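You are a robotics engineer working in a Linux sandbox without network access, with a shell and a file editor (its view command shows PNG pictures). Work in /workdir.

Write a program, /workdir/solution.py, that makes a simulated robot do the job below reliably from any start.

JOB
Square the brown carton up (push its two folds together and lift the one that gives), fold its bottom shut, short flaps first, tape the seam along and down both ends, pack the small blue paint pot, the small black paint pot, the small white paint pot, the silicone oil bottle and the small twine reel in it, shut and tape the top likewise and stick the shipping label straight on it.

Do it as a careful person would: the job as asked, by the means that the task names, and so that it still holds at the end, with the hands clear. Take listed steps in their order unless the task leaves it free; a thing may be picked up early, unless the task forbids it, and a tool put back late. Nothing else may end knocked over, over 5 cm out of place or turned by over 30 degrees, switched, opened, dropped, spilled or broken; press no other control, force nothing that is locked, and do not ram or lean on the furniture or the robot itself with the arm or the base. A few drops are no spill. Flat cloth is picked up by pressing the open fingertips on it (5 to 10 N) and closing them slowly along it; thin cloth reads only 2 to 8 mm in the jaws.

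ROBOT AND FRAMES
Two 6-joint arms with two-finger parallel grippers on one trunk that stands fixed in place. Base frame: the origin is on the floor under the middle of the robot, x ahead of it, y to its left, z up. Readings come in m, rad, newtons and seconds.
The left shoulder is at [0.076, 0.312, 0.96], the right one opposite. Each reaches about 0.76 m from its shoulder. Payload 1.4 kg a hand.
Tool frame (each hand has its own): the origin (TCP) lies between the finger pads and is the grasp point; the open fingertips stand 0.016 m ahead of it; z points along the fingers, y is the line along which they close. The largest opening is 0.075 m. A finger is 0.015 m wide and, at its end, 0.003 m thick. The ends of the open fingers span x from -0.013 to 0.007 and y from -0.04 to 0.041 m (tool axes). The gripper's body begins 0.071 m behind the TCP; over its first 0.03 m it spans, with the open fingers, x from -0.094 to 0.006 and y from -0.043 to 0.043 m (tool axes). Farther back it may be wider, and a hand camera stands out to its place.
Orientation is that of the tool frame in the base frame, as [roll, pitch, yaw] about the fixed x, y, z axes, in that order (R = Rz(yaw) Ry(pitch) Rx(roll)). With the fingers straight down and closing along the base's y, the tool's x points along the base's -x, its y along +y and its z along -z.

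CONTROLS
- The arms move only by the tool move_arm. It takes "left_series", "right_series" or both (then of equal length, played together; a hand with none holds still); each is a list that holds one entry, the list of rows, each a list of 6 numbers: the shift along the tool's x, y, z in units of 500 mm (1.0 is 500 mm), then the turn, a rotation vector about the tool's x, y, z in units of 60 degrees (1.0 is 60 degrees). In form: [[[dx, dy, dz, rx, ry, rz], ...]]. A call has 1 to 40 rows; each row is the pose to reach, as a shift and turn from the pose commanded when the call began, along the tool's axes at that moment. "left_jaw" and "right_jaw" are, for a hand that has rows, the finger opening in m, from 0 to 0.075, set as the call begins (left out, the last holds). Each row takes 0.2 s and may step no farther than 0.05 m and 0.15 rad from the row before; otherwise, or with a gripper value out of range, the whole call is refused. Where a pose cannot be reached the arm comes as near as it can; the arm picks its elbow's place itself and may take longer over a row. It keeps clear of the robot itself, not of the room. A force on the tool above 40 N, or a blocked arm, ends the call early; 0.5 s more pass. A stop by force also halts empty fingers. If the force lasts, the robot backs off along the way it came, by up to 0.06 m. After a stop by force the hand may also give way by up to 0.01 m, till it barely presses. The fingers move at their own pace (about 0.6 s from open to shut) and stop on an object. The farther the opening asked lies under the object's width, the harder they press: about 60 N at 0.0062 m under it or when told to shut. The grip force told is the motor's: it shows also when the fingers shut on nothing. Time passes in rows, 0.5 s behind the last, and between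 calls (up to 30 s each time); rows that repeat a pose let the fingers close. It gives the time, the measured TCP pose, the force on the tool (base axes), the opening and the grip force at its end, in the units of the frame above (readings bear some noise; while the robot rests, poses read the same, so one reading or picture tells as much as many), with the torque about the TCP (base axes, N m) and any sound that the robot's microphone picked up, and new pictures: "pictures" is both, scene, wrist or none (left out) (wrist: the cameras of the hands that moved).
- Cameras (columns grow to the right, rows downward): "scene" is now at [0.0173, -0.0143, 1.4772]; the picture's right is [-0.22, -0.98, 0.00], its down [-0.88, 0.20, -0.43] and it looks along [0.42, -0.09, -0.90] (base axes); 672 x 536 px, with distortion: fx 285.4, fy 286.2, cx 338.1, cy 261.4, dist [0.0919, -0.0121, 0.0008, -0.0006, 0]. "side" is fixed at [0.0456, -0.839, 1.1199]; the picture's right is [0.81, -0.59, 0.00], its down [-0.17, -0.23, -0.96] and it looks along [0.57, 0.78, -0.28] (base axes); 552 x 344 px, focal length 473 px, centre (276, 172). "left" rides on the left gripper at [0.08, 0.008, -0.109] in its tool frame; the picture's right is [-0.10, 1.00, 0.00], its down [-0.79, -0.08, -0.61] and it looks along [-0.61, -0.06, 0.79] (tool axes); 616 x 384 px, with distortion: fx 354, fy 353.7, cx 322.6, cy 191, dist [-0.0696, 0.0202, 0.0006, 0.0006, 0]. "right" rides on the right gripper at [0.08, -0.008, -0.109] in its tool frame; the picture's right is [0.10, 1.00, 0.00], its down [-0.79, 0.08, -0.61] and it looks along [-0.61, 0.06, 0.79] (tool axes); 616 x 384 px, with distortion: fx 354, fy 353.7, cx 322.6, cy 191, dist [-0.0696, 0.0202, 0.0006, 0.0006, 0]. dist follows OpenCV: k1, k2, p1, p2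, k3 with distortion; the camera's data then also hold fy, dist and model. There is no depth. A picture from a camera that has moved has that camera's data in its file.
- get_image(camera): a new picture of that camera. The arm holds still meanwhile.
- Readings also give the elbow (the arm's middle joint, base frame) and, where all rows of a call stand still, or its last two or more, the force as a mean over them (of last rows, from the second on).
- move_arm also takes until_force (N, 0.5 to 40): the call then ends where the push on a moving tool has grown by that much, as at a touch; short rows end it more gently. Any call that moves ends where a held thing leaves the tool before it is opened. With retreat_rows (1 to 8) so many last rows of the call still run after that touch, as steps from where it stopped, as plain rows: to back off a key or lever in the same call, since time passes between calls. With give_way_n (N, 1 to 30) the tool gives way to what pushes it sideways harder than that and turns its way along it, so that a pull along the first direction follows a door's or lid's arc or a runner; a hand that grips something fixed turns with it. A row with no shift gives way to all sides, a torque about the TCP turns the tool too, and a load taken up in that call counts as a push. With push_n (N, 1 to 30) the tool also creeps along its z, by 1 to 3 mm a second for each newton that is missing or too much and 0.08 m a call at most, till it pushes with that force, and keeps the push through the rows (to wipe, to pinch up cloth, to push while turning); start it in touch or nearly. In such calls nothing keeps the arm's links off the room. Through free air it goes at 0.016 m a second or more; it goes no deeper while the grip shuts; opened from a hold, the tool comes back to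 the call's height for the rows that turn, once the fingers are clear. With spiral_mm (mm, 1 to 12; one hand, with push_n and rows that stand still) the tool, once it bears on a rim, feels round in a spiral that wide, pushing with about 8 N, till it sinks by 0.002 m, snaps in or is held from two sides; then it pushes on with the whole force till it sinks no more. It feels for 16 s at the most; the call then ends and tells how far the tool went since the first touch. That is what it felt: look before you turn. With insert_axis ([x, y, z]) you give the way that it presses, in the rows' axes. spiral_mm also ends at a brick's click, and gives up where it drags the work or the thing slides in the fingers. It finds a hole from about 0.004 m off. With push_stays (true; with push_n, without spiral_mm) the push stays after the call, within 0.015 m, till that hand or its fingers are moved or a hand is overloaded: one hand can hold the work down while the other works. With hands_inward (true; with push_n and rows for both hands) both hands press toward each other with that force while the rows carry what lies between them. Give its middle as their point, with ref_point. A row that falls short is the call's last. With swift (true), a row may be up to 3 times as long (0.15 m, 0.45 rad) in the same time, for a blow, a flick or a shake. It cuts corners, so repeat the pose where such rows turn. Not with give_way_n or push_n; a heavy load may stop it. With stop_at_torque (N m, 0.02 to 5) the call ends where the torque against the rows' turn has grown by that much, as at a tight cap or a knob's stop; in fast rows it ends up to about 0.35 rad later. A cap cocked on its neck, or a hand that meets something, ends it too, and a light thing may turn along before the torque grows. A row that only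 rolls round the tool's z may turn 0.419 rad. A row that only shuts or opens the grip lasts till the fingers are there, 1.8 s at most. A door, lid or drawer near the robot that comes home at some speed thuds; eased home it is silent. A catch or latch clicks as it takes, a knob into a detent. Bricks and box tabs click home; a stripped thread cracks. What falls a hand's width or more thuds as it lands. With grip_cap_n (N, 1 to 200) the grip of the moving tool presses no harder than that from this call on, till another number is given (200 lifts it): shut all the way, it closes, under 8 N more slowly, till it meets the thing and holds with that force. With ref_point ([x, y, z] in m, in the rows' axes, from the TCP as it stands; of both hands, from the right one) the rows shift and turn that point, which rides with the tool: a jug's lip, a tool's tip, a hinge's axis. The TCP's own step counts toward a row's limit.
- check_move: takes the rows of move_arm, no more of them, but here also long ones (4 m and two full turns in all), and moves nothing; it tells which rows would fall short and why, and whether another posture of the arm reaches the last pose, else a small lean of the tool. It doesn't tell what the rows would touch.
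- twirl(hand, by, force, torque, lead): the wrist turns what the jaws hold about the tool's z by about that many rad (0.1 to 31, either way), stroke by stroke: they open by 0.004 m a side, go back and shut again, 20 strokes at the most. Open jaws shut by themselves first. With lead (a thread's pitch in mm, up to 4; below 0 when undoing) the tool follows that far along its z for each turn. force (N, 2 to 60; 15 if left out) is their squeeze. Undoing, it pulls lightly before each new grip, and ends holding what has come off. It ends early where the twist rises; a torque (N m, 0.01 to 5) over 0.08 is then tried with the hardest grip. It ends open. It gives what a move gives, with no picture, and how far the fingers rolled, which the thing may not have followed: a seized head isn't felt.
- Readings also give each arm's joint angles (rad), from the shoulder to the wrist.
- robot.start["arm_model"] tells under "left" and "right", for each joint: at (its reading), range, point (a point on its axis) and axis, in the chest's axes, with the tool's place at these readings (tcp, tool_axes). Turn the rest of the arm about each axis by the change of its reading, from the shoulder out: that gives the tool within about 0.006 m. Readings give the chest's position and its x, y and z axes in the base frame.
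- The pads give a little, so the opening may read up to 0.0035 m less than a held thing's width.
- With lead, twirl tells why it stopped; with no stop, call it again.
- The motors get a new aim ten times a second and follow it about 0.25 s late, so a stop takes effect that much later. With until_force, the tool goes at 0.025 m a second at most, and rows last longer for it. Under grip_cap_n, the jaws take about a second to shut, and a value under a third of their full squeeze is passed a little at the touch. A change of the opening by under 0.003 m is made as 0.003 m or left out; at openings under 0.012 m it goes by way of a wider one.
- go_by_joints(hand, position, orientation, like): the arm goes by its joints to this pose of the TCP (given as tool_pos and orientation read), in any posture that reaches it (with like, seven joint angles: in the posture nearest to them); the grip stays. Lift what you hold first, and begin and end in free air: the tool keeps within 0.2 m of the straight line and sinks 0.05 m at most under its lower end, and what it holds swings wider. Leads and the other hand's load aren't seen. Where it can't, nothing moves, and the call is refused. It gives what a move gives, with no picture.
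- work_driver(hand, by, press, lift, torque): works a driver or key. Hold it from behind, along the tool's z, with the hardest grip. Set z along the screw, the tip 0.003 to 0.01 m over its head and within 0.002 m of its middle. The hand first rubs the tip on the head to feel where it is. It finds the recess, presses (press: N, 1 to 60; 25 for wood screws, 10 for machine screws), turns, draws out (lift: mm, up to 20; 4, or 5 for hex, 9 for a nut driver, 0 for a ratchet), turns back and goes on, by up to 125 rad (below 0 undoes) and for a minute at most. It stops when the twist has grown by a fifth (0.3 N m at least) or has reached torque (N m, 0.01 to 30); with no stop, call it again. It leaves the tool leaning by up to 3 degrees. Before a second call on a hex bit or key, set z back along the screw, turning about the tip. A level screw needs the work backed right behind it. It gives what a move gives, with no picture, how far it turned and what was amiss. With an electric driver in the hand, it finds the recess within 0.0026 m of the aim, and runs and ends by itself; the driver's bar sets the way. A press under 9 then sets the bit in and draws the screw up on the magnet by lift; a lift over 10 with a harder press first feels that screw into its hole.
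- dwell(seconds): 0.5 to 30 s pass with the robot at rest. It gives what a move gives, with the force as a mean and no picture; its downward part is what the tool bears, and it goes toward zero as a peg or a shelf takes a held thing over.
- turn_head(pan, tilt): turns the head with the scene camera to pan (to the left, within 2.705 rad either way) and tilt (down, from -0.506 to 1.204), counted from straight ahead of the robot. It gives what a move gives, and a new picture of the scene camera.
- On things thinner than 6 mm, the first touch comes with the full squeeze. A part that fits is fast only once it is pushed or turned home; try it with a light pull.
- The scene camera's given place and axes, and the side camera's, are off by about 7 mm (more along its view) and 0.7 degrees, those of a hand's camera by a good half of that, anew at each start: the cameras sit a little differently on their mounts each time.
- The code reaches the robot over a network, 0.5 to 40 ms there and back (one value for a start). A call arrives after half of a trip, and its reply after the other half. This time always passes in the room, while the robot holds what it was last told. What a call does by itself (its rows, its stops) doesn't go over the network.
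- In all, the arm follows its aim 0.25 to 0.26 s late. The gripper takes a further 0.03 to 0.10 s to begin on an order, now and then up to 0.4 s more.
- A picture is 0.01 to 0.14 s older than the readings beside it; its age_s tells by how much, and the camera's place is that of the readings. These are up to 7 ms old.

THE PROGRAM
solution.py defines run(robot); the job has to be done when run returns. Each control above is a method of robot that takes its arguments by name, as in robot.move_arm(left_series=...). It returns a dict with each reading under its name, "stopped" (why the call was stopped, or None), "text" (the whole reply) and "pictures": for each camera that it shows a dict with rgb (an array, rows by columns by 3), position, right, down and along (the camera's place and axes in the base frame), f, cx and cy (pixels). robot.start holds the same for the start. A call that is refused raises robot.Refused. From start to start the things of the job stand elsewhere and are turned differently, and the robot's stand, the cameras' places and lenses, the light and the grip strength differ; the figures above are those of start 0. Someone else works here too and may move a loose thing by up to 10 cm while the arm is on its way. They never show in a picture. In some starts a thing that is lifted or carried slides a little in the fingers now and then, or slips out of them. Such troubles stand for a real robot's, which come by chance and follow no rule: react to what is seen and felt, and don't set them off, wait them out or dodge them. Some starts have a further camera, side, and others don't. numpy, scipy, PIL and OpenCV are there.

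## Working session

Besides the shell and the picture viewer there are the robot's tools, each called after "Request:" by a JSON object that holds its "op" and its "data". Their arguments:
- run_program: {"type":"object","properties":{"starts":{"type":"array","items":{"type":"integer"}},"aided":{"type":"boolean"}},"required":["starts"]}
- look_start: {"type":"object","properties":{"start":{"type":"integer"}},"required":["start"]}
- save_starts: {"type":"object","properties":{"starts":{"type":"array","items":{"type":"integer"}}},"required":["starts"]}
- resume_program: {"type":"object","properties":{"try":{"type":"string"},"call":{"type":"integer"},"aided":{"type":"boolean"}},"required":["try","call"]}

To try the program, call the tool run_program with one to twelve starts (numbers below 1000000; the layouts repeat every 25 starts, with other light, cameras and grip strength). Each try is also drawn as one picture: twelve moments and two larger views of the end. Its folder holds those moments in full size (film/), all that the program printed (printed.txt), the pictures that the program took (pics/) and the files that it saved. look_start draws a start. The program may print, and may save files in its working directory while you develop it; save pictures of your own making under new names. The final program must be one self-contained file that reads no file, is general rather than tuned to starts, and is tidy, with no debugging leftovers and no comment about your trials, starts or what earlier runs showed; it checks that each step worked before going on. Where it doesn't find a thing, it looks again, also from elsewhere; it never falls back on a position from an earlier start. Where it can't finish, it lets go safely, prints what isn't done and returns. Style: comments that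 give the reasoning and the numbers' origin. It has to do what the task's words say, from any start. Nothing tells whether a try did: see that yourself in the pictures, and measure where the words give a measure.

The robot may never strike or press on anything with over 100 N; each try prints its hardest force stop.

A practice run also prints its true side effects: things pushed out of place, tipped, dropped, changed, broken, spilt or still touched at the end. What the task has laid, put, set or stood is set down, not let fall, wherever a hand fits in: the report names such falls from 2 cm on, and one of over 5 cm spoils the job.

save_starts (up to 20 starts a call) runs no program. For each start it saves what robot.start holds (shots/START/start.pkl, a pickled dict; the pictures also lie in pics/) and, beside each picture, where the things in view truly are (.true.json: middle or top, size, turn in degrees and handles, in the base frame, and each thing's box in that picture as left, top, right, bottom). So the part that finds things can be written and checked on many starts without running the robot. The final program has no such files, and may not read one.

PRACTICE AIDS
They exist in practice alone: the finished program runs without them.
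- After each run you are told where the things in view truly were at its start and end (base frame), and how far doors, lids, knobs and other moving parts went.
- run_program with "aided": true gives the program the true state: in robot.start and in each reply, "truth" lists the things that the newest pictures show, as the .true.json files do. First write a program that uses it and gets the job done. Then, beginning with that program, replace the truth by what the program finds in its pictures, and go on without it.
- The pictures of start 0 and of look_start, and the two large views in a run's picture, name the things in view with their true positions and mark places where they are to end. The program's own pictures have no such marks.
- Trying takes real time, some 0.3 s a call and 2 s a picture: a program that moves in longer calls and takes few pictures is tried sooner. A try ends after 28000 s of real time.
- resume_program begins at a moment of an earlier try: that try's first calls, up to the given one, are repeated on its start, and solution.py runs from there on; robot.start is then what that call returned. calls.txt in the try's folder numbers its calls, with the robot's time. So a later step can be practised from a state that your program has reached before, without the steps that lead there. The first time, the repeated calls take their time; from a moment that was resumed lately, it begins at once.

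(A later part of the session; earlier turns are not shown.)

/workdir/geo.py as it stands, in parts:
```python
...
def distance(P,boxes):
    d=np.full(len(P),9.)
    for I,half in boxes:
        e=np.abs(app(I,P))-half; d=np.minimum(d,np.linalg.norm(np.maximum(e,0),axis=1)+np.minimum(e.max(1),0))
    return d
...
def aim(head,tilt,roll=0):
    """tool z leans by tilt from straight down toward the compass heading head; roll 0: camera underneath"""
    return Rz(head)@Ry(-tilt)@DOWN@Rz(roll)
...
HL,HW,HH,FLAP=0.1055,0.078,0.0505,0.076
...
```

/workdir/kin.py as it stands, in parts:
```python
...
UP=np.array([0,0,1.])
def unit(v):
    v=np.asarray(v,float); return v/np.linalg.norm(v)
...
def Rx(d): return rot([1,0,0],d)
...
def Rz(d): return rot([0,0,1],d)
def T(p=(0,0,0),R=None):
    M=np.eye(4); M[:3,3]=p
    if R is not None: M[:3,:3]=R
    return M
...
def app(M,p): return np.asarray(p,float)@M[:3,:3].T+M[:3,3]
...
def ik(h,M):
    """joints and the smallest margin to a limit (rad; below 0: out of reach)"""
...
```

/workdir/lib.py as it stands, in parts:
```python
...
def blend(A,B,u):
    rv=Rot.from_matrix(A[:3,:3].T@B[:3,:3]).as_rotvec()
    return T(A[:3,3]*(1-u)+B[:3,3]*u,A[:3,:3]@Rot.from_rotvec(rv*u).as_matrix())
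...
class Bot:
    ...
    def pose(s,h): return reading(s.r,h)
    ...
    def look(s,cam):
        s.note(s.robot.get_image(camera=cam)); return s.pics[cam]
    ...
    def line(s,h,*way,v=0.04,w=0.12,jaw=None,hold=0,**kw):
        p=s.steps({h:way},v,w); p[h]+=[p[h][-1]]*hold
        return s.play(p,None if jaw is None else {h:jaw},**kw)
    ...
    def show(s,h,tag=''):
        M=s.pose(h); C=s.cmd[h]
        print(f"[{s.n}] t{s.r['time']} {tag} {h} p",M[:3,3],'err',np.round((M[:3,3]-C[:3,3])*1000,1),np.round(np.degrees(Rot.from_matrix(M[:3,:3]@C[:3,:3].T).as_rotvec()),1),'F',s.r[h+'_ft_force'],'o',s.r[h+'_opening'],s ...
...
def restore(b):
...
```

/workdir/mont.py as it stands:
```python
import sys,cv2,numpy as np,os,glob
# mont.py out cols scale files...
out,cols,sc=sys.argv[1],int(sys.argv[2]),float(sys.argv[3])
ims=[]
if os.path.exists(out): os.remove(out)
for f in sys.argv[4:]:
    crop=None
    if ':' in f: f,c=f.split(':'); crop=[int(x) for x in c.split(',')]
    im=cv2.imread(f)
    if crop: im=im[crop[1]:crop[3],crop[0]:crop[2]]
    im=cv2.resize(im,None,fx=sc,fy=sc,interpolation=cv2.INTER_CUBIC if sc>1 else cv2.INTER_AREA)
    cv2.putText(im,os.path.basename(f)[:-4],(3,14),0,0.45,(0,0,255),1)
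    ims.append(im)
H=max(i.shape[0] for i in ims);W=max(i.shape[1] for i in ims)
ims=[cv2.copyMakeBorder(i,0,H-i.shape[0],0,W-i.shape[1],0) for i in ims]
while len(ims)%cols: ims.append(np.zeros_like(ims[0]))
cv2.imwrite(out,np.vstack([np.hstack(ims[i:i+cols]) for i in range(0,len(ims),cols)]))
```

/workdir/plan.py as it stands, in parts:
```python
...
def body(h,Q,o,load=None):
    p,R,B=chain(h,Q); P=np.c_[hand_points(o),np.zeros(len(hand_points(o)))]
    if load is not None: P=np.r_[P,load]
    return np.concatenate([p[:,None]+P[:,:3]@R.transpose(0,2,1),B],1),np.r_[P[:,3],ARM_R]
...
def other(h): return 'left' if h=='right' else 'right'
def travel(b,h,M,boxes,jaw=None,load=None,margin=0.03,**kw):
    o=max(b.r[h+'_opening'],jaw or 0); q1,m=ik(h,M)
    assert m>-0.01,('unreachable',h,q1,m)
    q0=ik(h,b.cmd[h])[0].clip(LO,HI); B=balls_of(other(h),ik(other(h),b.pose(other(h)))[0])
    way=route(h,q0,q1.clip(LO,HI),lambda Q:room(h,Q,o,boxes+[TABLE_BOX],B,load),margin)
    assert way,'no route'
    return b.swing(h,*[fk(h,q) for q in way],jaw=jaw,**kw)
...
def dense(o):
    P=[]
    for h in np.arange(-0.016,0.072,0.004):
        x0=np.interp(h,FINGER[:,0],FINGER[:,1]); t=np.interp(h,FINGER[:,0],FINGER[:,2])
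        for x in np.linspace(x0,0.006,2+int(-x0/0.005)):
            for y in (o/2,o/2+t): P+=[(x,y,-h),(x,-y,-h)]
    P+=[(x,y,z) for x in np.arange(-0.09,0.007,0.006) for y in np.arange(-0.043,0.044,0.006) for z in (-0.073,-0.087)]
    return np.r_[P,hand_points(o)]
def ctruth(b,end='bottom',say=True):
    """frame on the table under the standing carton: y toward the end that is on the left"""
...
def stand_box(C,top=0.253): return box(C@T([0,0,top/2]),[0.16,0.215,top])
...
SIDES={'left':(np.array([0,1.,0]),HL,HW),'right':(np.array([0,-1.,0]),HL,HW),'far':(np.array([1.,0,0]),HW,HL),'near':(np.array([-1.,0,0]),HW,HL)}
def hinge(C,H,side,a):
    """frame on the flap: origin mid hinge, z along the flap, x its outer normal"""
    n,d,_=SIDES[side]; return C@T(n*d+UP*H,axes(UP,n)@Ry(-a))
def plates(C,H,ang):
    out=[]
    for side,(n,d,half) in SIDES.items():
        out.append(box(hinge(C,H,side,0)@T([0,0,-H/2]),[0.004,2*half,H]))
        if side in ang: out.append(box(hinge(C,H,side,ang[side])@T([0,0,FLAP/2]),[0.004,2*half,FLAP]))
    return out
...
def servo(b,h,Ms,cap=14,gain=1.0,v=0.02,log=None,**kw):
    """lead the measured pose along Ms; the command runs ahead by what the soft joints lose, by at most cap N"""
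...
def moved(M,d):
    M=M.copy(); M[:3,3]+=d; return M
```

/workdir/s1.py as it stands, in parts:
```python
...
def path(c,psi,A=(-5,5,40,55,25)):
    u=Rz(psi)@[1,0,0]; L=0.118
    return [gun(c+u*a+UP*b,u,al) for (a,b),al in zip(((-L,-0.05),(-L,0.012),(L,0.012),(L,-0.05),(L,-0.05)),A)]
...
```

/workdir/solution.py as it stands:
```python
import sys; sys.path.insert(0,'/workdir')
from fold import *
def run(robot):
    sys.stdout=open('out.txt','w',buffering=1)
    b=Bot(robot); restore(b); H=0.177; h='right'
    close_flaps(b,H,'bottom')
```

```bash
cd /workdir && cat plan.py dry.py o.sh
```

```text
from geo import *
from scipy.sparse.csgraph import dijkstra
from scipy.spatial.distance import cdist
def chain(h,Q):
    Q=np.atleast_2d(Q); s=SIDE[h]; az=s*Q[:,0]
    e=np.c_[np.cos(az),np.sin(az),0*az]; t=np.cross(UP,e)
    d=lambda a:np.cos(a)[:,None]*e+np.sin(a)[:,None]*UP
    sh=np.array([0.06,-0.3*s,SH_Z])+R0*e
    a=np.pi/2-Q[:,1]; el=sh+L1*d(a); w5=el+L2*d(a-Q[:,2]+BEND); l=d(a-Q[:,2]-Q[:,3]); w6=w5+L3*l; x5=np.cross(t,l)
    R=np.stack([x5,t,l],2)@Rot.from_euler('XZ',s*np.c_[Q[:,4]-np.pi/2,Q[:,5]]).as_matrix()
    balls=[w6,w6-0.05*x5,w5,w5-0.04*x5+0.03*l]+[el+(w5-el)*u for u in (0,0.25,0.5,0.75)]+[sh+(el-sh)*u for u in (0.33,0.66)]
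    return w6+R@TCP,R,np.stack(balls,1)
ARM_R=np.array([0.036,0.036,0.045,0.035,0.05,0.05,0.05,0.05,0.055,0.055])
HAND_BALLS=np.array([[-0.005,0,-0.01,0.03],[-0.04,0,-0.07,0.06],[-0.044,0,-0.12,0.045],[0.03,0,-0.112,0.025],[0.086,0,-0.117,0.03]])
def body(h,Q,o,load=None):
    p,R,B=chain(h,Q); P=np.c_[hand_points(o),np.zeros(len(hand_points(o)))]
    if load is not None: P=np.r_[P,load]
    return np.concatenate([p[:,None]+P[:,:3]@R.transpose(0,2,1),B],1),np.r_[P[:,3],ARM_R]
def balls_of(h,q,load=None):
    p,R,B=chain(h,q); H=HAND_BALLS if load is None else np.r_[HAND_BALLS,load]
    return np.r_[np.c_[p[0]+H[:,:3]@R[0].T,H[:,3]],np.c_[B[0],ARM_R]]
def room(h,Q,o,boxes,balls=None,load=None):
    P,r=body(h,Q,o,load); F=P.reshape(-1,3); d=distance(F,boxes)
    if balls is not None: d=np.minimum(d,(cdist(F,balls[:,:3])-balls[:,3]).min(1))
    own=distance(F,TRUNK).reshape(P.shape[:2])[:,:-5]-r[:-5]+0.015
    return np.minimum((d.reshape(P.shape[:2])-r).min(1),own.min(1))
REACH=np.array([0.45,0.4,0.35,0.25,0.2,0.12])
rng=np.random.default_rng(0)
def route(h,q0,q1,clear,margin=0.03):
    ends=np.array([q0,q1]); c=np.minimum(clear(ends),margin)-0.002
    def free(Q): return clear(Q)>=np.minimum(margin,(c+0.15*cdist(Q*REACH,ends*REACH)).min(1))
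    def edge(a,b): return free(np.linspace(a,b,2+int(np.linalg.norm((a-b)*REACH)/0.012))).all()
    if edge(q0,q1): return [q1]
    for spread in (0.08,0.14,0.2):
        Q=ends[0]+rng.uniform(-0.2,1.2,(300,1)).clip(0,1)*(q1-q0)+rng.normal(size=(300,6))*rng.uniform(0.2,1,(300,1))*spread/REACH.clip(0.3)
        Q=Q.clip(LO+0.05,HI-0.05); Q[:,2]=Q[:,2].clip(0.6); Q=np.r_[ends,Q[free(Q)][:120]]
        W=cdist(Q*REACH,Q*REACH)**1.3; good=set()
        for _ in range(400):
            cost,before=dijkstra(W,indices=1,return_predecessors=True)
            if np.isinf(cost[0]): break
            way=[0]
            while way[-1]!=1: way.append(before[way[-1]])
            for i,j in zip(way,way[1:]):
                if (i,j) not in good and not edge(Q[i],Q[j]): W[i,j]=W[j,i]=0; break
                good.add((i,j))
            else: return list(Q[way[1:]])
TRUNK=[box(T([0,0,0.5]),[0.31,0.52,0.73]),box(T([0,0,0.945]),[0.2,0.76,0.15]),box(T([0,0,1.25]),[0.14,0.16,0.6])]
def other(h): return 'left' if h=='right' else 'right'
def travel(b,h,M,boxes,jaw=None,load=None,margin=0.03,**kw):
    o=max(b.r[h+'_opening'],jaw or 0); q1,m=ik(h,M)
    assert m>-0.01,('unreachable',h,q1,m)
    q0=ik(h,b.cmd[h])[0].clip(LO,HI); B=balls_of(other(h),ik(other(h),b.pose(other(h)))[0])
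    way=route(h,q0,q1.clip(LO,HI),lambda Q:room(h,Q,o,boxes+[TABLE_BOX],B,load),margin)
    assert way,'no route'
    return b.swing(h,*[fk(h,q) for q in way],jaw=jaw,**kw)
def solid(C): return box(C,[2*HW,2*HL,2*(HH+FLAP)])
ITEMS15=[box(T([0.39,0.17,0.78]),[0.17,0.21,0.085]),box(T([0.6,0.14,0.78]),[0.14,0.14,0.08]),box(T([0.47,-0.70,0.77]),[0.35,0.2,0.06])]

def dense(o):
    P=[]
    for h in np.arange(-0.016,0.072,0.004):
        x0=np.interp(h,FINGER[:,0],FINGER[:,1]); t=np.interp(h,FINGER[:,0],FINGER[:,2])
        for x in np.linspace(x0,0.006,2+int(-x0/0.005)):
            for y in (o/2,o/2+t): P+=[(x,y,-h),(x,-y,-h)]
    P+=[(x,y,z) for x in np.arange(-0.09,0.007,0.006) for y in np.arange(-0.043,0.044,0.006) for z in (-0.073,-0.087)]
    return np.r_[P,hand_points(o)]
def ctruth(b,end='bottom',say=True):
    """frame on the table under the standing carton: y toward the end that is on the left"""
    b.truth={}; b.look('scene'); t=b.truth; P={}
    for n in ('left','right','front','back'):
        v=t.get(f'brown carton {n} {end} flap')
        if v: P[n]=np.array(v['pivot'])
    ang={n.split()[2][0]+n.split()[3][0]:v['now'] for n,v in t.items() if 'now' in v and ('wall' not in n or 'left' in n or 'right' in n)}
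    if 'left' in P and 'right' in P: c=(P['left']+P['right'])/2; u=P['left']-P['right']
    elif 'front' in P and 'back' in P: c=(P['front']+P['back'])/2; u=np.cross(UP,P['back']-P['front'])
    else: print('   no carton',list(P),ang); return None
    if 'front' in P: u=np.array(t[f'brown carton front {end} flap']['axis'])
    if u[1]<0: u=-u
    yaw=np.degrees(np.arctan2(-u[0],u[1]))
    if say: print('   C',c,round(yaw),' '.join(f'{k}={v}' for k,v in sorted(ang.items(),key=lambda x:x[0][::-1]) if abs(v)>1))
    return T([c[0],c[1],TABLE],Rz(yaw))
def tipat(p,R): return T(p,R)@T([0.003,0,-0.016])
def choose(h,options,boxes=(),o=0.0,say=True):
    """options: (name, list of poses); the one with the best joint margin and room"""
    best=None
    for name,Ms in options:
        qm=[ik(h,M) for M in Ms]; m=min(x[1] for x in qm)
        if m<0 and best: continue
        c=room(h,np.array([x[0] for x in qm]),o,list(boxes)+[TABLE_BOX]).min() if m>0 else 0
        sc=min(m,0.25)+10*min(c,0.015)-name[0]
        if best is None or sc>best[0]: best=(sc,name,Ms,m,c)
    if say: print('   chose',h,np.round(best[1][1:],3),round(best[3],2),round(best[4],3))
    return best[1][1:]
def stand_box(C,top=0.253): return box(C@T([0,0,top/2]),[0.16,0.215,top])
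import itertools
SIDES={'left':(np.array([0,1.,0]),HL,HW),'right':(np.array([0,-1.,0]),HL,HW),'far':(np.array([1.,0,0]),HW,HL),'near':(np.array([-1.,0,0]),HW,HL)}
def hinge(C,H,side,a):
    """frame on the flap: origin mid hinge, z along the flap, x its outer normal"""
    n,d,_=SIDES[side]; return C@T(n*d+UP*H,axes(UP,n)@Ry(-a))
def plates(C,H,ang):
    out=[]
    for side,(n,d,half) in SIDES.items():
        out.append(box(hinge(C,H,side,0)@T([0,0,-H/2]),[0.004,2*half,H]))
        if side in ang: out.append(box(hinge(C,H,side,ang[side])@T([0,0,FLAP/2]),[0.004,2*half,FLAP]))
    return out
def on_flap(C,H,side,a,R,rot,s=0,gap=0.003): return tipat(app(hinge(C,H,side,a),[gap,s,R]),rot)
DENSE=dense(0.0); DENSE=DENSE[DENSE[:,2]<-0.005][::3]
def pick(h,poses,obst,heads,tilts,rolls,say=True,pref=lambda hd,t,r:0,pts=DENSE):
    """poses(R)->list of poses, obst: list of boxes for each"""
    res=[]
    for hd,t,r in itertools.product(heads,tilts,rolls):
        Ms=poses(aim(hd,t,r)); m=min(ik(h,M)[1] for M in (Ms[0],Ms[-1]))
        if m<0.05: continue
        c=min(distance(app(M,pts),B).min() for M,B in zip(Ms,obst))
        res.append((min(m,0.2)+20*min(c,0.012)-pref(hd,t,r),hd,t,r,round(m,2),round(c,3)))
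    res.sort(key=lambda x:-x[0])
    if say: print('   pick',h,*[tuple(float(v) for v in x[1:]) for x in res[:3]])
    return aim(*res[0][1:4])
def servo(b,h,Ms,cap=14,gain=1.0,v=0.02,log=None,**kw):
    """lead the measured pose along Ms; the command runs ahead by what the soft joints lose, by at most cap N"""
    for M in Ms:
        q=ik(h,M)[0]; qc=ik(h,b.cmd[h])[0]; qm=ik(h,b.pose(h))[0]
        d=(qc-qm)*gain; F=np.linalg.lstsq(jac(h,q)[:3].T/KP[:,None],d,rcond=None)[0]
        d*=min(1,cap/max(np.linalg.norm(F),1e-6))
        b.line(h,fk(h,np.clip(q+d,LO+0.005,HI-0.005)),v=v,**kw); kw.pop('jaw',0)
    e=(b.pose(h)[:3,3]-M[:3,3])*1000
    print(f"   {h[0]} off",e.round(0),'F',b.r[h+'_ft_force'])
SLOPE=np.array([-0.032,0,-0.012]); TOE=np.array([-0.011,0,0.016]); FLAT=np.array([0.006,0,-0.012]); HEEL=np.array([0.006,0,0.016])
def rim(C,H,side,a,R,at=SLOPE,toe=TOE,s=0,up=0):
    Hn=hinge(C,H,side,a); M=T(app(Hn,[0,s,0.078]),R)@T(-at); p=app(inv(Hn),app(M,toe))
    if p[0]<0.002: M=T(app(Hn,[0.002,p[1],p[2]+np.clip((0.002-p[0]),0,0.06-p[2])]),R)@T(-toe)
    return moved(M,UP*up)
def face(C,H,side,a,R,at,r=0.06,s=0,gap=0.002): return T(app(hinge(C,H,side,a),[gap,s,r]),R)@T(-np.array(at))
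def moved(M,d):
    M=M.copy(); M[:3,3]+=d; return M
"""dry run of solution.py with ideal kinematics and a still carton: catches unreachable poses and bugs"""
import sys,glob,pickle,logs,numpy as np,builtins
import lib,plan
from kin import *
run,tm=sys.argv[1],float(sys.argv[2]); c=[float(x) for x in sys.argv[3].split(',')]
e=[e for e in logs.read(f'runs/{run}/log.pkl') if e['r']['time']<=tm][-1]
class Fake:
    class Refused(Exception): pass
    def __init__(s): s.r=dict(e['r']); s.r.pop('truth',0); s.start=s.r; s.cmd={h:e['cmd'][h] for h in SIDE}
    def move_arm(s,**a):
        s.r={k:v for k,v in s.r.items() if ' hand' not in k}; s.r['stopped']=None
        for h in SIDE:
            if h+'_series' in a:
                Ms=[s.cmd[h]@T(np.array(r[:3])*0.5,Rot.from_rotvec(np.array(r[3:])*np.pi/3).as_matrix()) for r in a[h+'_series'][0]]
                qm=[ik(h,M) for M in Ms]; m=min(x[1] for x in qm)
                if m<0: print('!! UNREACH',h,round(m,2),min(qm,key=lambda x:x[1])[0].round(2),'line',[f.lineno for f in __import__('traceback').extract_stack() if f.filename=='solution.py'],file=sys.stderr)
                s.cmd[h]=M=Ms[-1]; s.r[h+'_tool_pos']=list(M[:3,3]); s.r[h+'_orientation']=list(Rot.from_matrix(M[:3,:3]).as_euler('xyz'))
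                if h+'_jaw' in a: s.r[h+'_opening']=a[h+'_jaw']
        return s.r
    def get_image(s,camera): return dict(s.r,pictures={camera:{}})
    def dwell(s,seconds): return s.r
Cs=[T([c[i],c[i+1],0.74],Rz(c[i+2])) for i in range(0,len(c),3)]
plan.ctruth=lambda b,*a,**k: Cs.pop(0) if len(Cs)>1 else Cs[0]
import os; os.makedirs('/tmp/dry',exist_ok=True); src=open('solution.py').read(); os.chdir('/tmp/dry')
ns={}; exec(compile(src,'solution.py','exec'),ns); ns['run'](Fake()); print('dry ok',file=sys.stderr)
#!/bin/bash
# o.sh [lines] [cam cols scale]
cd /workdir; R=$(ls -d runs/* | tail -1); echo $R; cat $R/out.txt | sed 's/[a-z]*f=-\?0.[0-9]* //g; s/  */ /g' | cut -c1-190 | head -${1:-30}; grep -A6 Traceback $R/printed.txt | tail -5
[ -n "$2" ] && python3 mont.py v/m.png ${3:-4} ${4:-0.7} $R/pics/*$2.png
true
```

```bash
cd /workdir && python3 dry.py 036_start15 141.7 0.422,-0.182,13; grep -v off /tmp/dry/out.txt
```

```text
restored from /workdir/runs/036_start15/log.pkl
   right flap: joints 0.44 card 10 other 308
   left flap: joints 0.73 card 1 other 14
   span: joints 0.44 card 27 other 6
   far flap: joints 0.79 card 38 other 3
   far flap: joints 1.22 card 7 other 134
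   near flap: joints 0.52 card 38 other 49dry ok
```

Request:
{"op": "resume_program", "data": {"try": "runs/036_start15", "call": 135, "aided": true}}

```text
start 15: the program ran to its end; ended at 221 s after 96 calls; force stops 0; side effects: none; picture: runs/038_start15/film.png
truly, at the start (base frame, m): brown carton middle [0.475, -0.122, 0.742], turned -90.0 degrees; small blue paint pot middle [0.383, 0.095, 0.776], turned 95.0 degrees; brown carton inside top [0.43, -0.122, 0.821], turned -90.0 degrees; small black paint pot middle [0.366, 0.171, 0.776], turned 103.0 degrees; small white paint pot middle [0.349, 0.247, 0.776], turned 111.0 degrees; silicone oil bottle middle [0.454, 0.144, 0.783], turned 103.0 degrees; small twine reel middle [0.434, 0.232, 0.772], turned -77.0 degrees; shipping label middle [0.589, 0.14, 0.815], turned -90.0 degrees; brown carton left bottom flap middle [0.389, -0.094, 0.748], turned to 0.0 degrees (shut 90.0, open 0.0); brown carton front bottom flap middle [0.385, -0.122, 0.742], turned to 0.0 degrees (shut 90.0, open 0.0); brown carton left wall middle [0.475, -0.094, 0.748], turned to 2.0 degrees (shut 90.0, open 0.0); brown carton back bottom flap middle [0.385, -0.277, 0.751], turned to 0.0 degrees (shut 90.0, open 0.0); brown carton right bottom flap middle [0.389, -0.305, 0.744], turned to -0.0 degrees (shut 90.0, open 0.0); brown carton back wall middle [0.475, -0.277, 0.751], turned to 178.0 degrees (shut 90.0, open 0.0); brown carton right wall middle [0.475, -0.305, 0.744], turned to 2.0 degrees (shut 90.0, open 0.0); brown carton left top flap middle [0.561, -0.094, 0.748], turned to 0.0 degrees (shut 90.0, open 0.0)
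truly, at the end (base frame, m): brown carton middle [0.378, -0.294, 0.869], turned -49.0 degrees; small blue paint pot middle [0.383, 0.095, 0.776], turned 95.0 degrees; brown carton inside top [0.437, -0.241, 0.913], turned -49.0 degrees; small black paint pot middle [0.366, 0.171, 0.776], turned 103.0 degrees; small white paint pot middle [0.349, 0.247, 0.776], turned 111.0 degrees; silicone oil bottle middle [0.454, 0.144, 0.783], turned 103.0 degrees; small twine reel middle [0.434, 0.232, 0.772], turned -77.0 degrees; shipping label middle [0.589, 0.14, 0.815], turned -90.0 degrees; brown carton front bottom flap middle [0.377, -0.294, 0.959], turned to -1.5 degrees (shut 90.0, open 0.0); brown carton back bottom flap middle [0.485, -0.189, 0.958], turned to 13.5 degrees (shut 90.0, open 0.0); brown carton left bottom flap middle [0.365, -0.158, 0.955], turned to 0.5 degrees (shut 90.0, open 0.0); brown carton right bottom flap middle [0.48, -0.293, 0.931], turned to 66.8 degrees (shut 90.0, open 0.0); brown carton back wall middle [0.492, -0.183, 0.869], turned to 87.1 degrees (shut 90.0, open 0.0); brown carton left wall middle [0.364, -0.158, 0.869], turned to 92.9 degrees (shut 90.0, open 0.0); brown carton right wall middle [0.505, -0.319, 0.869], turned to 92.9 degrees (shut 90.0, open 0.0); brown carton front top flap middle [0.376, -0.295, 0.779], turned to -2.3 degrees (shut 90.0, open 0.0)
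truly, parts that move: brown carton left bottom flap turns from 90 (shut) to 0 (open) degrees: 0 at the start, -0.4 to 10.4 on the way, 0.5 at the end; brown carton front bottom flap turns from 90 (shut) to 0 (open) degrees: 0 at the start, -5.1 to 10.6 on the way, -1.5 at the end; brown carton left wall turns from 90 (shut) to 0 (open) degrees: 2 at the start, 2 to 93.6 on the way, 92.9 at the end; brown carton back bottom flap turns from 90 (shut) to 0 (open) degrees: 0 at the start, -5.3 to 33.8 on the way, 13.5 at the end; brown carton right bottom flap turns from 90 (shut) to 0 (open) degrees: -0 at the start, -0 to 92.7 on the way, 66.8 at the end; brown carton back wall turns from 90 (shut) to 0 (open) degrees: 178 at the start, 86.4 to 178 on the way, 87.1 at the end; brown carton right wall turns from 90 (shut) to 0 (open) degrees: 2 at the start, 2 to 93.6 on the way, 92.9 at the end; brown carton left top flap turns from 90 (shut) to 0 (open) degrees: 0 at the start, 0 to 0 on the way, 0 at the end
```

```bash
cd /workdir && ./o.sh 50 side 4 0.7
```

```text
runs/038_start15
restored from /workdir/runs/036_start15/log.pkl
 C [ 0.422 -0.182 0.916] 13 bb=-1.1 lw=84.0 rw=84.0
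 right flap: joints 0.45 card 10 other 309
 r off [-1. -4. 6.] F [0.4, -0.9, 5.3]
 C [ 0.42 -0.164 0.916] 13 bb=-5.2 rb=61.2 lw=84.7 rw=84.7
 left flap: joints 0.76 card 1 other 35
 l off [ 3. -5. 8.] F [0.5, 1.7, 0.5]
 C [ 0.43 -0.215 0.916] 9 bb=-3.9 lb=1.4 rb=79.2 lw=87.0 rw=87.0
 C [ 0.428 -0.217 0.916] 9 bb=-3.9 lb=1.4 rb=42.6 lw=85.8 rw=85.8
 span: joints 0.44 card 27 other 48
 r off [-0. 1. -2.] F [-0.1, -1.9, 1.9]
 C [ 0.43 -0.218 0.916] 9 bb=-3.9 lb=1.4 rb=91.0 lw=87.5 rw=87.5
 r off [-2. 1. -1.] F [-0.9, 0.1, 2.4]
 C [ 0.43 -0.218 0.916] 9 bb=-3.9 lb=1.4 rb=92.1 lw=87.5 rw=87.5
 far flap: joints 0.44 card 38 other 4
 STOP stopped in row 2 (left hand): the arm was blocked (hand on something outside); the commanded po
 l off [21. -4. 40.] F [1.3, 0.8, 1.0]
 C [ 0.426 -0.218 0.916] 12 bb=17.4 rb=92.7 ft=3.3 lw=87.5 rw=87.5
 C [ 0.426 -0.218 0.916] 12 bb=17.4 rb=87.9 bt=-1.5 lw=87.6 rw=87.6
 far flap: joints 0.94 card 10 other 141
 STOP stopped in row 3 (left hand): the arm was blocked (hand on something outside); the commanded po
 STOP stopped in row 4 (left hand): the arm was blocked (hand on something outside); the commanded po
 STOP stopped in row 5 (left hand): the arm was blocked (hand on something outside); the commanded po
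 l off [ 15. -21. 92.] F [-2.5, 4.8, 11.4]
 C [ 0.394 -0.243 0.916] 15 bb=16.8 fb=-1.7 rb=71.1 lw=93.0 rw=93.0
 near flap: joints 0.47 card 38 other 57
 r off [ 13. -15. 20.] F [-6.7, -4.2, 15.5]
 C [ 0.459 -0.227 0.913] 37 bb=10.4 fb=7.6 rb=72.5 ft=-10.3 lw=90.3 rw=90.3
 C [ 0.434 -0.238 0.916] 41 bb=13.5 fb=-1.5 rb=66.8 ft=-2.3 lw=92.9 rw=92.9
```

View /workdir/v/m.png

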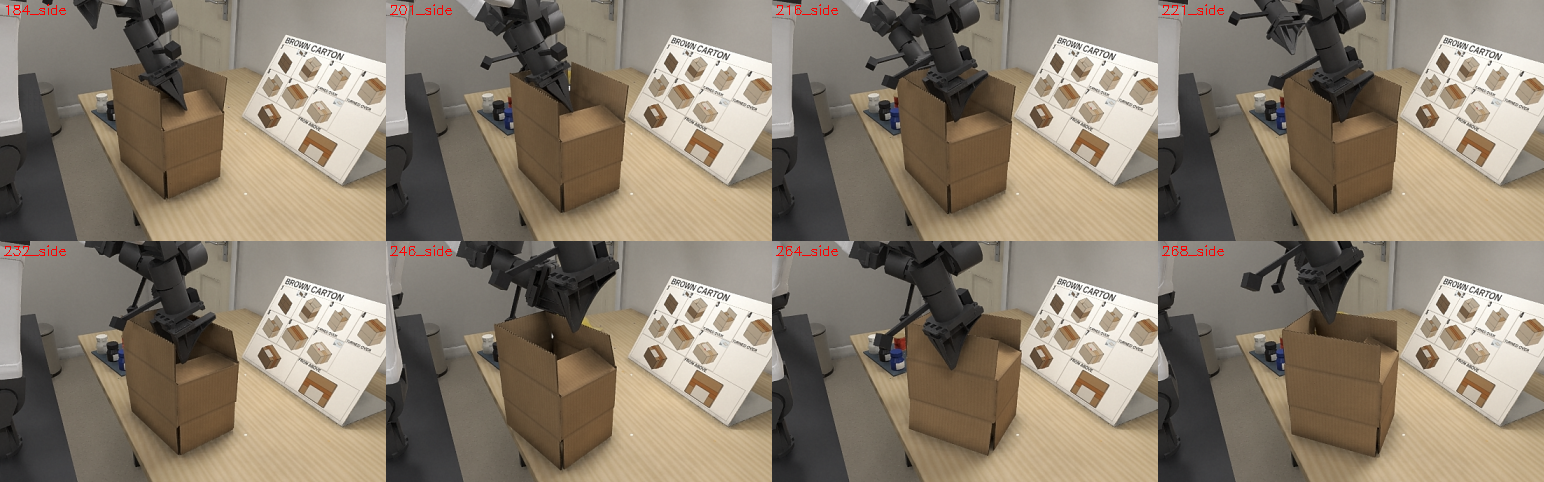

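```bash
cd /workdir && cat > fold.py <<'EOF'
from lib import *
from plan import *
L,R_='left','right'
FL=0.078
def on(C,H,side,a,R,at,r,s=0,gap=0.002): return T(app(hinge(C,H,side,a),[gap,s,r]),R)@T(-np.array(at))
def press_edge(C,H,side,a,R,toe,along,d=0.018,s=0):
    """the finger's side bears on the flap's edge d from the toe, till the flap lies along it and the toe takes over"""
    toe=np.array(toe); Hn=hinge(C,H,side,a); v=Hn[:3,:3].T@R@unit(along)*d
    if v[0]<0: return on(C,H,side,a,R,toe+unit(along)*d,FL,s,0)
    v0=hinge(C,H,side,0)[:3,:3].T@R@unit(along)*d
    return on(C,H,side,a,R,toe,FL-np.hypot(v0[0],v0[2]),s-v0[1],0)
def clear(b,h,Ms,o,obst,tag=''):
    Q=np.array([ik(h,M)[0] for M in Ms]); D=dense(o); D=D[D[:,2]<-0.008]
    c=np.array([distance(app(M,D),obst).min() for M in Ms])
    g=other(h); A,ra=body(g,ik(g,b.pose(g))[0],b.r[g+'_opening']); B,rb=body(h,Q,o)
    k=min((cdist(A[0],x)-ra[:,None]-rb).min() for x in B)
    print(f'   {tag}: joints {min(ik(h,M)[1] for M in Ms):.2f} card {c.min()*1000:.0f}@{c.argmin()} other {k*1000:.0f}'); return Ms
def crease_poses(C,H,side,fwd,x,lean0=35,r=0.056):
    k=SIDES[side][0][1]; toe=np.array([-0.003,-k*0.0405,0.016]); along=np.array([0,-k*0.34,-1])
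    R=lambda lean:C[:3,:3]@Rx(k*lean)@aim(0,fwd)
    s=-k*x
    A=[press_edge(C,H,side,a,R(lean0),toe,along,FL-r,s) for a in range(0,57,8)]
    B=[on(C,H,side,a,R(np.interp(a,[56,110],[lean0,0])),toe,r,s,0) for a in range(64,129,8)]
    return A+B,[T(app(C,[x,k*(HL-0.003),H-0.036]),R(0))@T([0.003,0,-0.016])]
def crease(b,h,H,end,side,fwd=10,x=-0.02):
    C=ctruth(b,end); A,B=crease_poses(C,H,side,fwd,x); longs=plates(C,H,dict(near=0,far=0))[-4:]
    travel(b,h,moved(A[0],UP*0.04),[stand_box(C,H+FL)],jaw=0.075,margin=0.015)
    clear(b,h,A,0.075,longs,side); clear(b,h,B,0.01,longs,side)
    servo(b,h,[moved(A[0],UP*0.012)]+A[:8],cap=9); ctruth(b,end); b.look('side')
    servo(b,h,A[8:],cap=12); ctruth(b,end); b.look('side')
    for u in (0.25,0.5,0.75,1): servo(b,h,[blend(A[-1],B[0],u)],cap=12,jaw=0.075-0.068*u); ctruth(b,end)
    b.show(h); b.look('side')
    b.line(h,b.pose(h),jaw=0.03,hold=1)
    M=b.pose(h); b.line(h,moved(M,UP*0.02),jaw=0.06,v=0.01); b.line(h,moved(M,UP*0.14),v=0.02); ctruth(b,end); b.look('side')
EOF
cat > s10.py <<'EOF'
from fold import *
C=T([0.422,-0.182,0.74],Rz(13)); H=0.177; D=dense(0.075); D=D[D[:,2]<-0.008]; longs=plates(C,H,dict(near=0,far=0))[-4:]
for side in ('right','left'):
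  for fwd in (-10,0,10,20):
    print(side,fwd,end=': ')
    for x in (-0.05,-0.035,-0.02,0,0.02):
        A,B=crease_poses(C,H,side,fwd,x); Ms=A+B
        print(x,round(min(ik('right',M)[1] for M in Ms),2),round(1000*min(distance(app(M,D),longs).min() for M in Ms)),end=' | ')
    print()
print(A[0][:3,3],A[-1][:3,3],B[0][:3,3])
EOF
python3 s10.py
```

```text
right -10: -0.05 -0.14 14 | -0.035 -0.19 -1 | -0.02 -0.25 -2 | 0 -0.39 -2 | 0.02 -0.52 -2 | 
right 0: -0.05 0.11 17 | -0.035 0.08 16 | -0.02 0.05 2 | 0 -0.01 -2 | 0.02 -0.09 -2 | 
right 10: -0.05 0.36 -1 | -0.035 0.35 13 | -0.02 0.33 7 | 0 0.3 -2 | 0.02 0.26 -2 | 
right 20: -0.05 0.61 -2 | -0.035 0.61 -1 | -0.02 0.6 4 | 0 0.59 -1 | 0.02 0.56 -1 | 
left -10: -0.05 -0.02 14 | -0.035 -0.07 -1 | -0.02 -0.13 -2 | 0 -0.28 -2 | 0.02 -0.43 -2 | 
left 0: -0.05 0.25 17 | -0.035 0.22 16 | -0.02 0.18 2 | 0 0.12 -2 | 0.02 0.04 -2 | 
left 10: -0.05 0.5 -1 | -0.035 0.48 13 | -0.02 0.46 7 | 0 0.43 -2 | 0.02 0.38 -2 | 
left 20: -0.05 0.74 -2 | -0.035 0.73 -1 | -0.02 0.72 4 | 0 0.7 -1 | 0.02 0.68 -1 | 
[ 0.407 -0.034  1.018] [ 0.41  -0.08   0.897] [ 0.41  -0.079  0.895]
```

```bash
cd /workdir && cat > solution.py <<'EOF'
import sys; sys.path.insert(0,'/workdir')
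from fold import *
def run(robot):
    sys.stdout=open('out.txt','w',buffering=1)
    b=Bot(robot); restore(b); H=0.177; h='right'
    crease(b,h,H,'bottom','right',10,-0.033)
    crease(b,h,H,'bottom','left',10,-0.033)
EOF
python3 dry.py 036_start15 141.7 0.422,-0.182,13; grep -v off /tmp/dry/out.txt
```

```text
restored from /workdir/runs/036_start15/log.pkl
   right: joints 0.34 card 16@16 other 320
   right: joints 0.65 card 14@0 other 432
[23] t141.6  right p [ 0.407 -0.291  0.896] err [0. 0. 0.] [ 0. -0.  0.] F [0.4, 0.1, -1.0] o 0.006999999999999992 0.1 
   left: joints 0.48 card 16@16 other 220
   left: joints 0.62 card 14@0 other 232
[49] t141.6  right p [ 0.361 -0.091  0.896] err [ 0. -0.  0.] [ 0. -0.  0.] F [0.4, 0.1, -1.0] o 0.006999999999999992 0.1 dry ok
```

Request:
{"op": "resume_program", "data": {"try": "runs/036_start15", "call": 135, "aided": true}}

```text
start 15: the program ran to its end; ended at 188 s after 76 calls; force stops 0; side effects: none; picture: runs/039_start15/film.png
truly, at the start (base frame, m): brown carton middle [0.475, -0.122, 0.742], turned -90.0 degrees; small blue paint pot middle [0.383, 0.095, 0.776], turned 95.0 degrees; brown carton inside top [0.43, -0.122, 0.821], turned -90.0 degrees; small black paint pot middle [0.366, 0.171, 0.776], turned 103.0 degrees; small white paint pot middle [0.349, 0.247, 0.776], turned 111.0 degrees; silicone oil bottle middle [0.454, 0.144, 0.783], turned 103.0 degrees; small twine reel middle [0.434, 0.232, 0.772], turned -77.0 degrees; shipping label middle [0.589, 0.14, 0.815], turned -90.0 degrees; brown carton left bottom flap middle [0.389, -0.094, 0.748], turned to 0.0 degrees (shut 90.0, open 0.0); brown carton front bottom flap middle [0.385, -0.122, 0.742], turned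 to 0.0 degrees (shut 90.0, open 0.0); brown carton left wall middle [0.475, -0.094, 0.748], turned to 2.0 degrees (shut 90.0, open 0.0); brown carton back bottom flap middle [0.385, -0.277, 0.751], turned to 0.0 degrees (shut 90.0, open 0.0); brown carton right bottom flap middle [0.389, -0.305, 0.744], turned to -0.0 degrees (shut 90.0, open 0.0); brown carton back wall middle [0.475, -0.277, 0.751], turned to 178.0 degrees (shut 90.0, open 0.0); brown carton right wall middle [0.475, -0.305, 0.744], turned to 2.0 degrees (shut 90.0, open 0.0); brown carton left top flap middle [0.561, -0.094, 0.748], turned to 0.0 degrees (shut 90.0, open 0.0)
truly, at the end (base frame, m): brown carton middle [0.326, -0.199, 0.869], turned -78.0 degrees; small blue paint pot middle [0.383, 0.095, 0.776], turned 95.0 degrees; brown carton inside top [0.403, -0.183, 0.914], turned -78.0 degrees; small black paint pot middle [0.366, 0.171, 0.776], turned 103.0 degrees; small white paint pot middle [0.349, 0.247, 0.776], turned 111.0 degrees; silicone oil bottle middle [0.454, 0.144, 0.783], turned 103.0 degrees; small twine reel middle [0.434, 0.232, 0.772], turned -77.0 degrees; shipping label middle [0.589, 0.14, 0.815], turned -90.0 degrees; brown carton front bottom flap middle [0.326, -0.199, 0.959], turned to 0.4 degrees (shut 90.0, open 0.0); brown carton left bottom flap middle [0.389, -0.12, 0.914], turned to 92.8 degrees (shut 90.0, open 0.0); brown carton back bottom flap middle [0.485, -0.172, 0.959], turned to -3.7 degrees (shut 90.0, open 0.0); brown carton left wall middle [0.382, -0.081, 0.869], turned to 87.5 degrees (shut 90.0, open 0.0); brown carton right bottom flap middle [0.42, -0.251, 0.916], turned to 89.1 degrees (shut 90.0, open 0.0); brown carton back wall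 middle [0.482, -0.172, 0.869], turned to 92.5 degrees (shut 90.0, open 0.0); brown carton left top flap middle [0.382, -0.081, 0.783], turned to 0.0 degrees (shut 90.0, open 0.0); brown carton right wall middle [0.427, -0.29, 0.869], turned to 87.5 degrees (shut 90.0, open 0.0)
truly, parts that move: brown carton left bottom flap turns from 90 (shut) to 0 (open) degrees: 0 at the start, -0.4 to 172 on the way, 92.8 at the end; brown carton front bottom flap turns from 90 (shut) to 0 (open) degrees: 0 at the start, 0 to 0.5 on the way, 0.4 at the end; brown carton left wall turns from 90 (shut) to 0 (open) degrees: 2 at the start, 2 to 89.2 on the way, 87.5 at the end; brown carton back bottom flap turns from 90 (shut) to 0 (open) degrees: 0 at the start, -7.3 to 0 on the way, -3.7 at the end; brown carton right bottom flap turns from 90 (shut) to 0 (open) degrees: -0 at the start, -0 to 172 on the way, 89.1 at the end; brown carton back wall turns from 90 (shut) to 0 (open) degrees: 178 at the start, 90.8 to 178 on the way, 92.5 at the end; brown carton right wall turns from 90 (shut) to 0 (open) degrees: 2 at the start, 2 to 87.6 on the way, 87.5 at the end; brown carton left top flap turns from 90 (shut) to 0 (open) degrees: 0 at the start, 0 to 0 on the way, 0 at the end
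```

```bash
cd /workdir && ./o.sh 50 side 4 0.7
```

```text
runs/039_start15
restored from /workdir/runs/036_start15/log.pkl
 C [ 0.422 -0.182 0.916] 13 bb=-1.1 lw=84.0 rw=84.0
 right: joints 0.35 card 16@16 other 321
 right: joints 0.65 card 14@0 other 432
 r off [-3. -0. -4.] F [0.7, 0.6, 7.4]
 C [ 0.418 -0.169 0.916] 13 bb=-6.1 rb=45.8 lw=81.1 rw=81.1
 r off [-3. 2. -4.] F [0.7, 2.0, 2.9]
 C [ 0.421 -0.176 0.928] 12 bb=-3.9 rb=140.8 rw=87.4
 r off [-4. -0. -4.] F [0.1, 1.2, 2.8]
 C [ 0.416 -0.188 0.929] 16 bb=-3.9 rb=141.5 rw=86.0
 r off [-3. -3. -4.] F [-0.6, -0.3, -0.4]
 C [ 0.413 -0.196 0.92 ] 20 bb=-3.9 rb=137.3 rw=86.4
 STOP stopped in row 1 (right hand): the held thing left the tool; the commanded pose is now the meas
 r off [-3. -3. -4.] F [-1.1, -0.2, 0.3]
 C [ 0.415 -0.19 0.92 ] 19 bb=-3.8 rb=154.6 rw=84.6
 r off [-2. 0. -2.] F [-0.6, -0.4, 1.1]
 C [ 0.414 -0.183 0.92 ] 19 bb=-3.8 rb=172.0 rw=81.3
[23] t161.4 right p [ 0.406 -0.29 0.895] err [-2.3 0.3 -1.6] [0.5 0.6 0.1] F [-0.6, -0.4, 1.1] o 0.0084 28.0 
 C [ 0.415 -0.196 0.916] 19 bb=-3.8 rb=117.2 lw=87.2 rw=87.2
 C [ 0.415 -0.196 0.916] 19 bb=-3.8 rb=117.2 lw=87.2 rw=87.2
 left: joints 0.39 card 16@16 other 229
 left: joints 0.66 card 14@0 other 250
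 r off [-1. 0. -2.] F [-0.9, 0.6, 3.5]
 C [ 0.423 -0.214 0.916] 20 bb=-3.8 lb=45.1 rb=89.3 lw=87.7
 r off [ 1. -3. -3.] F [-0.4, -2.8, 4.0]
 C [ 0.422 -0.21 0.918] 20 bb=-3.8 lb=139.1 rb=89.2 lw=87.5
 r off [-0. -1. -3.] F [-0.8, -1.8, 3.4]
 C [ 0.413 -0.203 0.917] 16 bb=-3.7 lb=138.0 rb=89.1 lw=87.5
 r off [-1. 1. -4.] F [-0.7, -2.7, 1.1]
 C [ 0.404 -0.191 0.916] 11 bb=-3.7 lb=134.5 rb=89.1 lw=87.5
 r off [-3. 5. -3.] F [-1.3, -1.1, -0.9]
 C [ 0.405 -0.194 0.916] 12 bb=-3.7 lb=151.7 rb=89.1 lw=87.5
 r off [-2. 3. -2.] F [-0.2, -0.1, -0.2]
 C [ 0.412 -0.197 0.916] 14 bb=-3.7 lb=172.0 rb=89.1 lw=89.2
[49] t184.2 right p [ 0.343 -0.109 0.894] err [-2.8 -1.2 -2.2] [-0. 0.7 0.1] F [-0.2, -0.1, -0.2] o 0.0078 13.5 
 C [ 0.404 -0.185 0.916] 12 bb=-3.7 lb=92.8 rb=89.1 lw=87.5 rw=87.5
```

View /workdir/v/m.png

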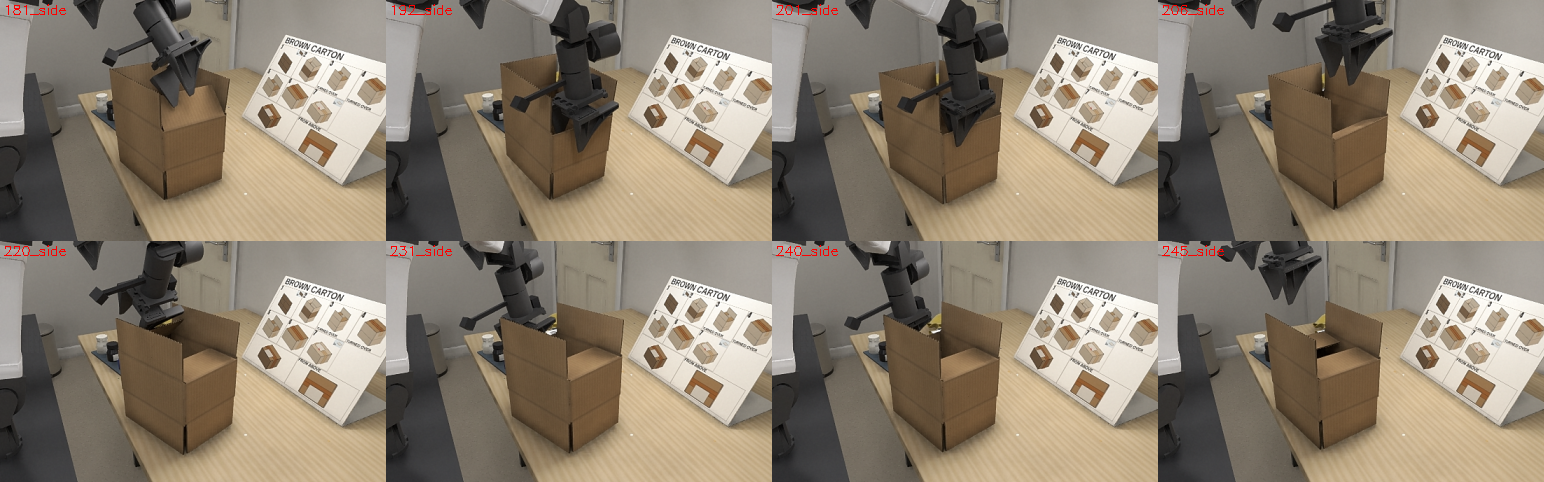

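```bash
cd /workdir && cat >> fold.py <<'EOF'
TIPS=np.array([[x,y,0.016] for x in (-0.012,0.006) for y in (-0.003,0.003)])
BASE=np.array([[x,y,-0.04] for x in (-0.058,0.006) for y in (-0.018,0.018)])
def profile(C,H,side,R):
    """seen along the hinge: the finger's edge that faces the flap (toe, direction, angle from upright)"""
    N=hinge(C,H,side,0)[:3,:3].T@R; E=(BASE-TIPS)@N.T; ang=np.degrees(np.arctan2(-E[:,0],E[:,2])); i=ang.argmax()
    return TIPS[i],(BASE-TIPS)[i]/np.hypot(E[i,0],E[i,2]),ang[i]
def long_poses(C,H,side,R,s,top=104,r=0.056):
    toe,e,ang=profile(C,H,side,R); d=FL-r; out=[]
    for a in list(range(0,top,8))+[top]:
        if a<ang: out.append(on(C,H,side,a,R,toe+e*d,FL,s+(hinge(C,H,side,0)[:3,:3].T@R@e*d)[1],0))
        else: out.append(on(C,H,side,a,R,toe,r,s,0))
    return out
def long_search(h,C,H,side,ang,n=4):
    res=[]; obst=plates(C,H,ang)[1:]; obst=[o for o in plates(C,H,ang)]
    for hd,t,r in itertools.product(range(-150,151,15),range(10,81,10),range(-120,121,30)):
        R=aim(hd,t,r); a=profile(C,H,side,R)[2]
        if not 50<a<75: continue
        Ms=long_poses(C,H,side,R,0); m=min(ik(h,M)[1] for M in (moved(Ms[0],UP*0.03),Ms[-1]))
        if m<0.1: continue
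        c=min(distance(app(M,DENSE[DENSE[:,2]<-0.02]),obst).min() for M in Ms[::3]+Ms[-1:])
        res.append((min(m,0.3)+20*min(c,0.02)-abs(a-62)/100,hd,t,r,round(a),round(m,2),round(c*1000)))
    res.sort(key=lambda x:-x[0]); return [tuple(float(v) for v in x[1:]) for x in res[:n]]
EOF
cat > s10.py <<'EOF'
from fold import *
for H in (0.177,0.101):
  C=T([0.42,-0.182,0.74],Rz(13))
  for h in ('right','left'):
    for side,o in (('near','far'),('far','near')):
        for a in (0,50): print(H,h,side,a,long_search(h,C,H,side,{o:a},3))
EOF
python3 s10.py | sed 's/\.0\b//g'
```

```text
0.177 right near 0 [(90, 50, 90, 53, 0.11, 21), (75, 70, 120, 58, 0.32, -2), (75, 70, 90, 69, 0.32, -2)]
0.177 right near 50 [(75, 70, 120, 58, 0.32, -2), (75, 70, 90, 69, 0.32, -2), (90, 50, 120, 63, 0.11, -2)]
0.177 right far 0 [(45, 50, 60, 57, 0.88, 18), (-15, 50, -60, 58, 0.9, 17), (-15, 30, -120, 51, 0.48, 19)]
0.177 right far 50 [(75, 60, 90, 60, 0.4, 0), (45, 40, 120, 62, 0.55, -2), (-15, 50, 60, 62, 0.53, -2)]
0.177 left near 0 [(-90, 70, 0, 54, 0.81, 22), (-75, 50, -90, 61, 0.73, 15), (-75, 40, -90, 53, 0.36, 15)]
0.177 left near 50 [(-75, 80, 0, 53, 0.74, 5), (-60, 60, -90, 61, 0.5, -2), (-75, 50, -90, 61, 0.73, -2)]
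0.177 left far 0 [(-60, 70, 0, 57, 0.59, 20), (-45, 70, 0, 65, 0.65, 8), (-30, 60, -60, 64, 0.48, 7)]
0.177 left far 50 [(-45, 60, -90, 63, 0.47, -1), (-90, 80, 60, 60, 0.57, -2), (-45, 60, 30, 61, 0.29, -2)]
0.101 right near 0 [(90, 50, 90, 53, 0.41, 21), (105, 40, 90, 55, 0.23, 11), (105, 40, 120, 60, 0.23, 7)]
0.101 right near 50 [(90, 50, 120, 63, 0.4, -2), (90, 60, 90, 65, 0.32, -2), (-45, 70, -90, 59, 0.32, -2)]
0.101 right far 0 [(45, 50, 60, 57, 0.75, 18), (-15, 50, -60, 58, 0.82, 17), (-15, 30, -120, 51, 0.65, 19)]
0.101 right far 50 [(75, 60, 90, 60, 0.51, 0), (-45, 60, -90, 63, 0.49, -1), (45, 40, 120, 62, 0.55, -2)]
0.101 left near 0 [(-90, 70, 0, 54, 0.81, 22), (-75, 50, -90, 61, 0.73, 15), (-75, 40, -90, 53, 0.7, 15)]
0.101 left near 50 [(-75, 80, 0, 53, 0.51, 5), (-60, 60, -90, 61, 0.5, -2), (-75, 50, -90, 61, 0.73, -2)]
0.101 left far 0 [(-60, 70, 0, 57, 0.85, 20), (-15, 50, -60, 58, 0.32, 17), (-30, 50, -60, 51, 0.41, 12)]
0.101 left far 50 [(-45, 60, -90, 63, 0.47, -1), (-15, 60, -30, 62, 0.45, -2), (-45, 60, 30, 61, 0.59, -2)]
```

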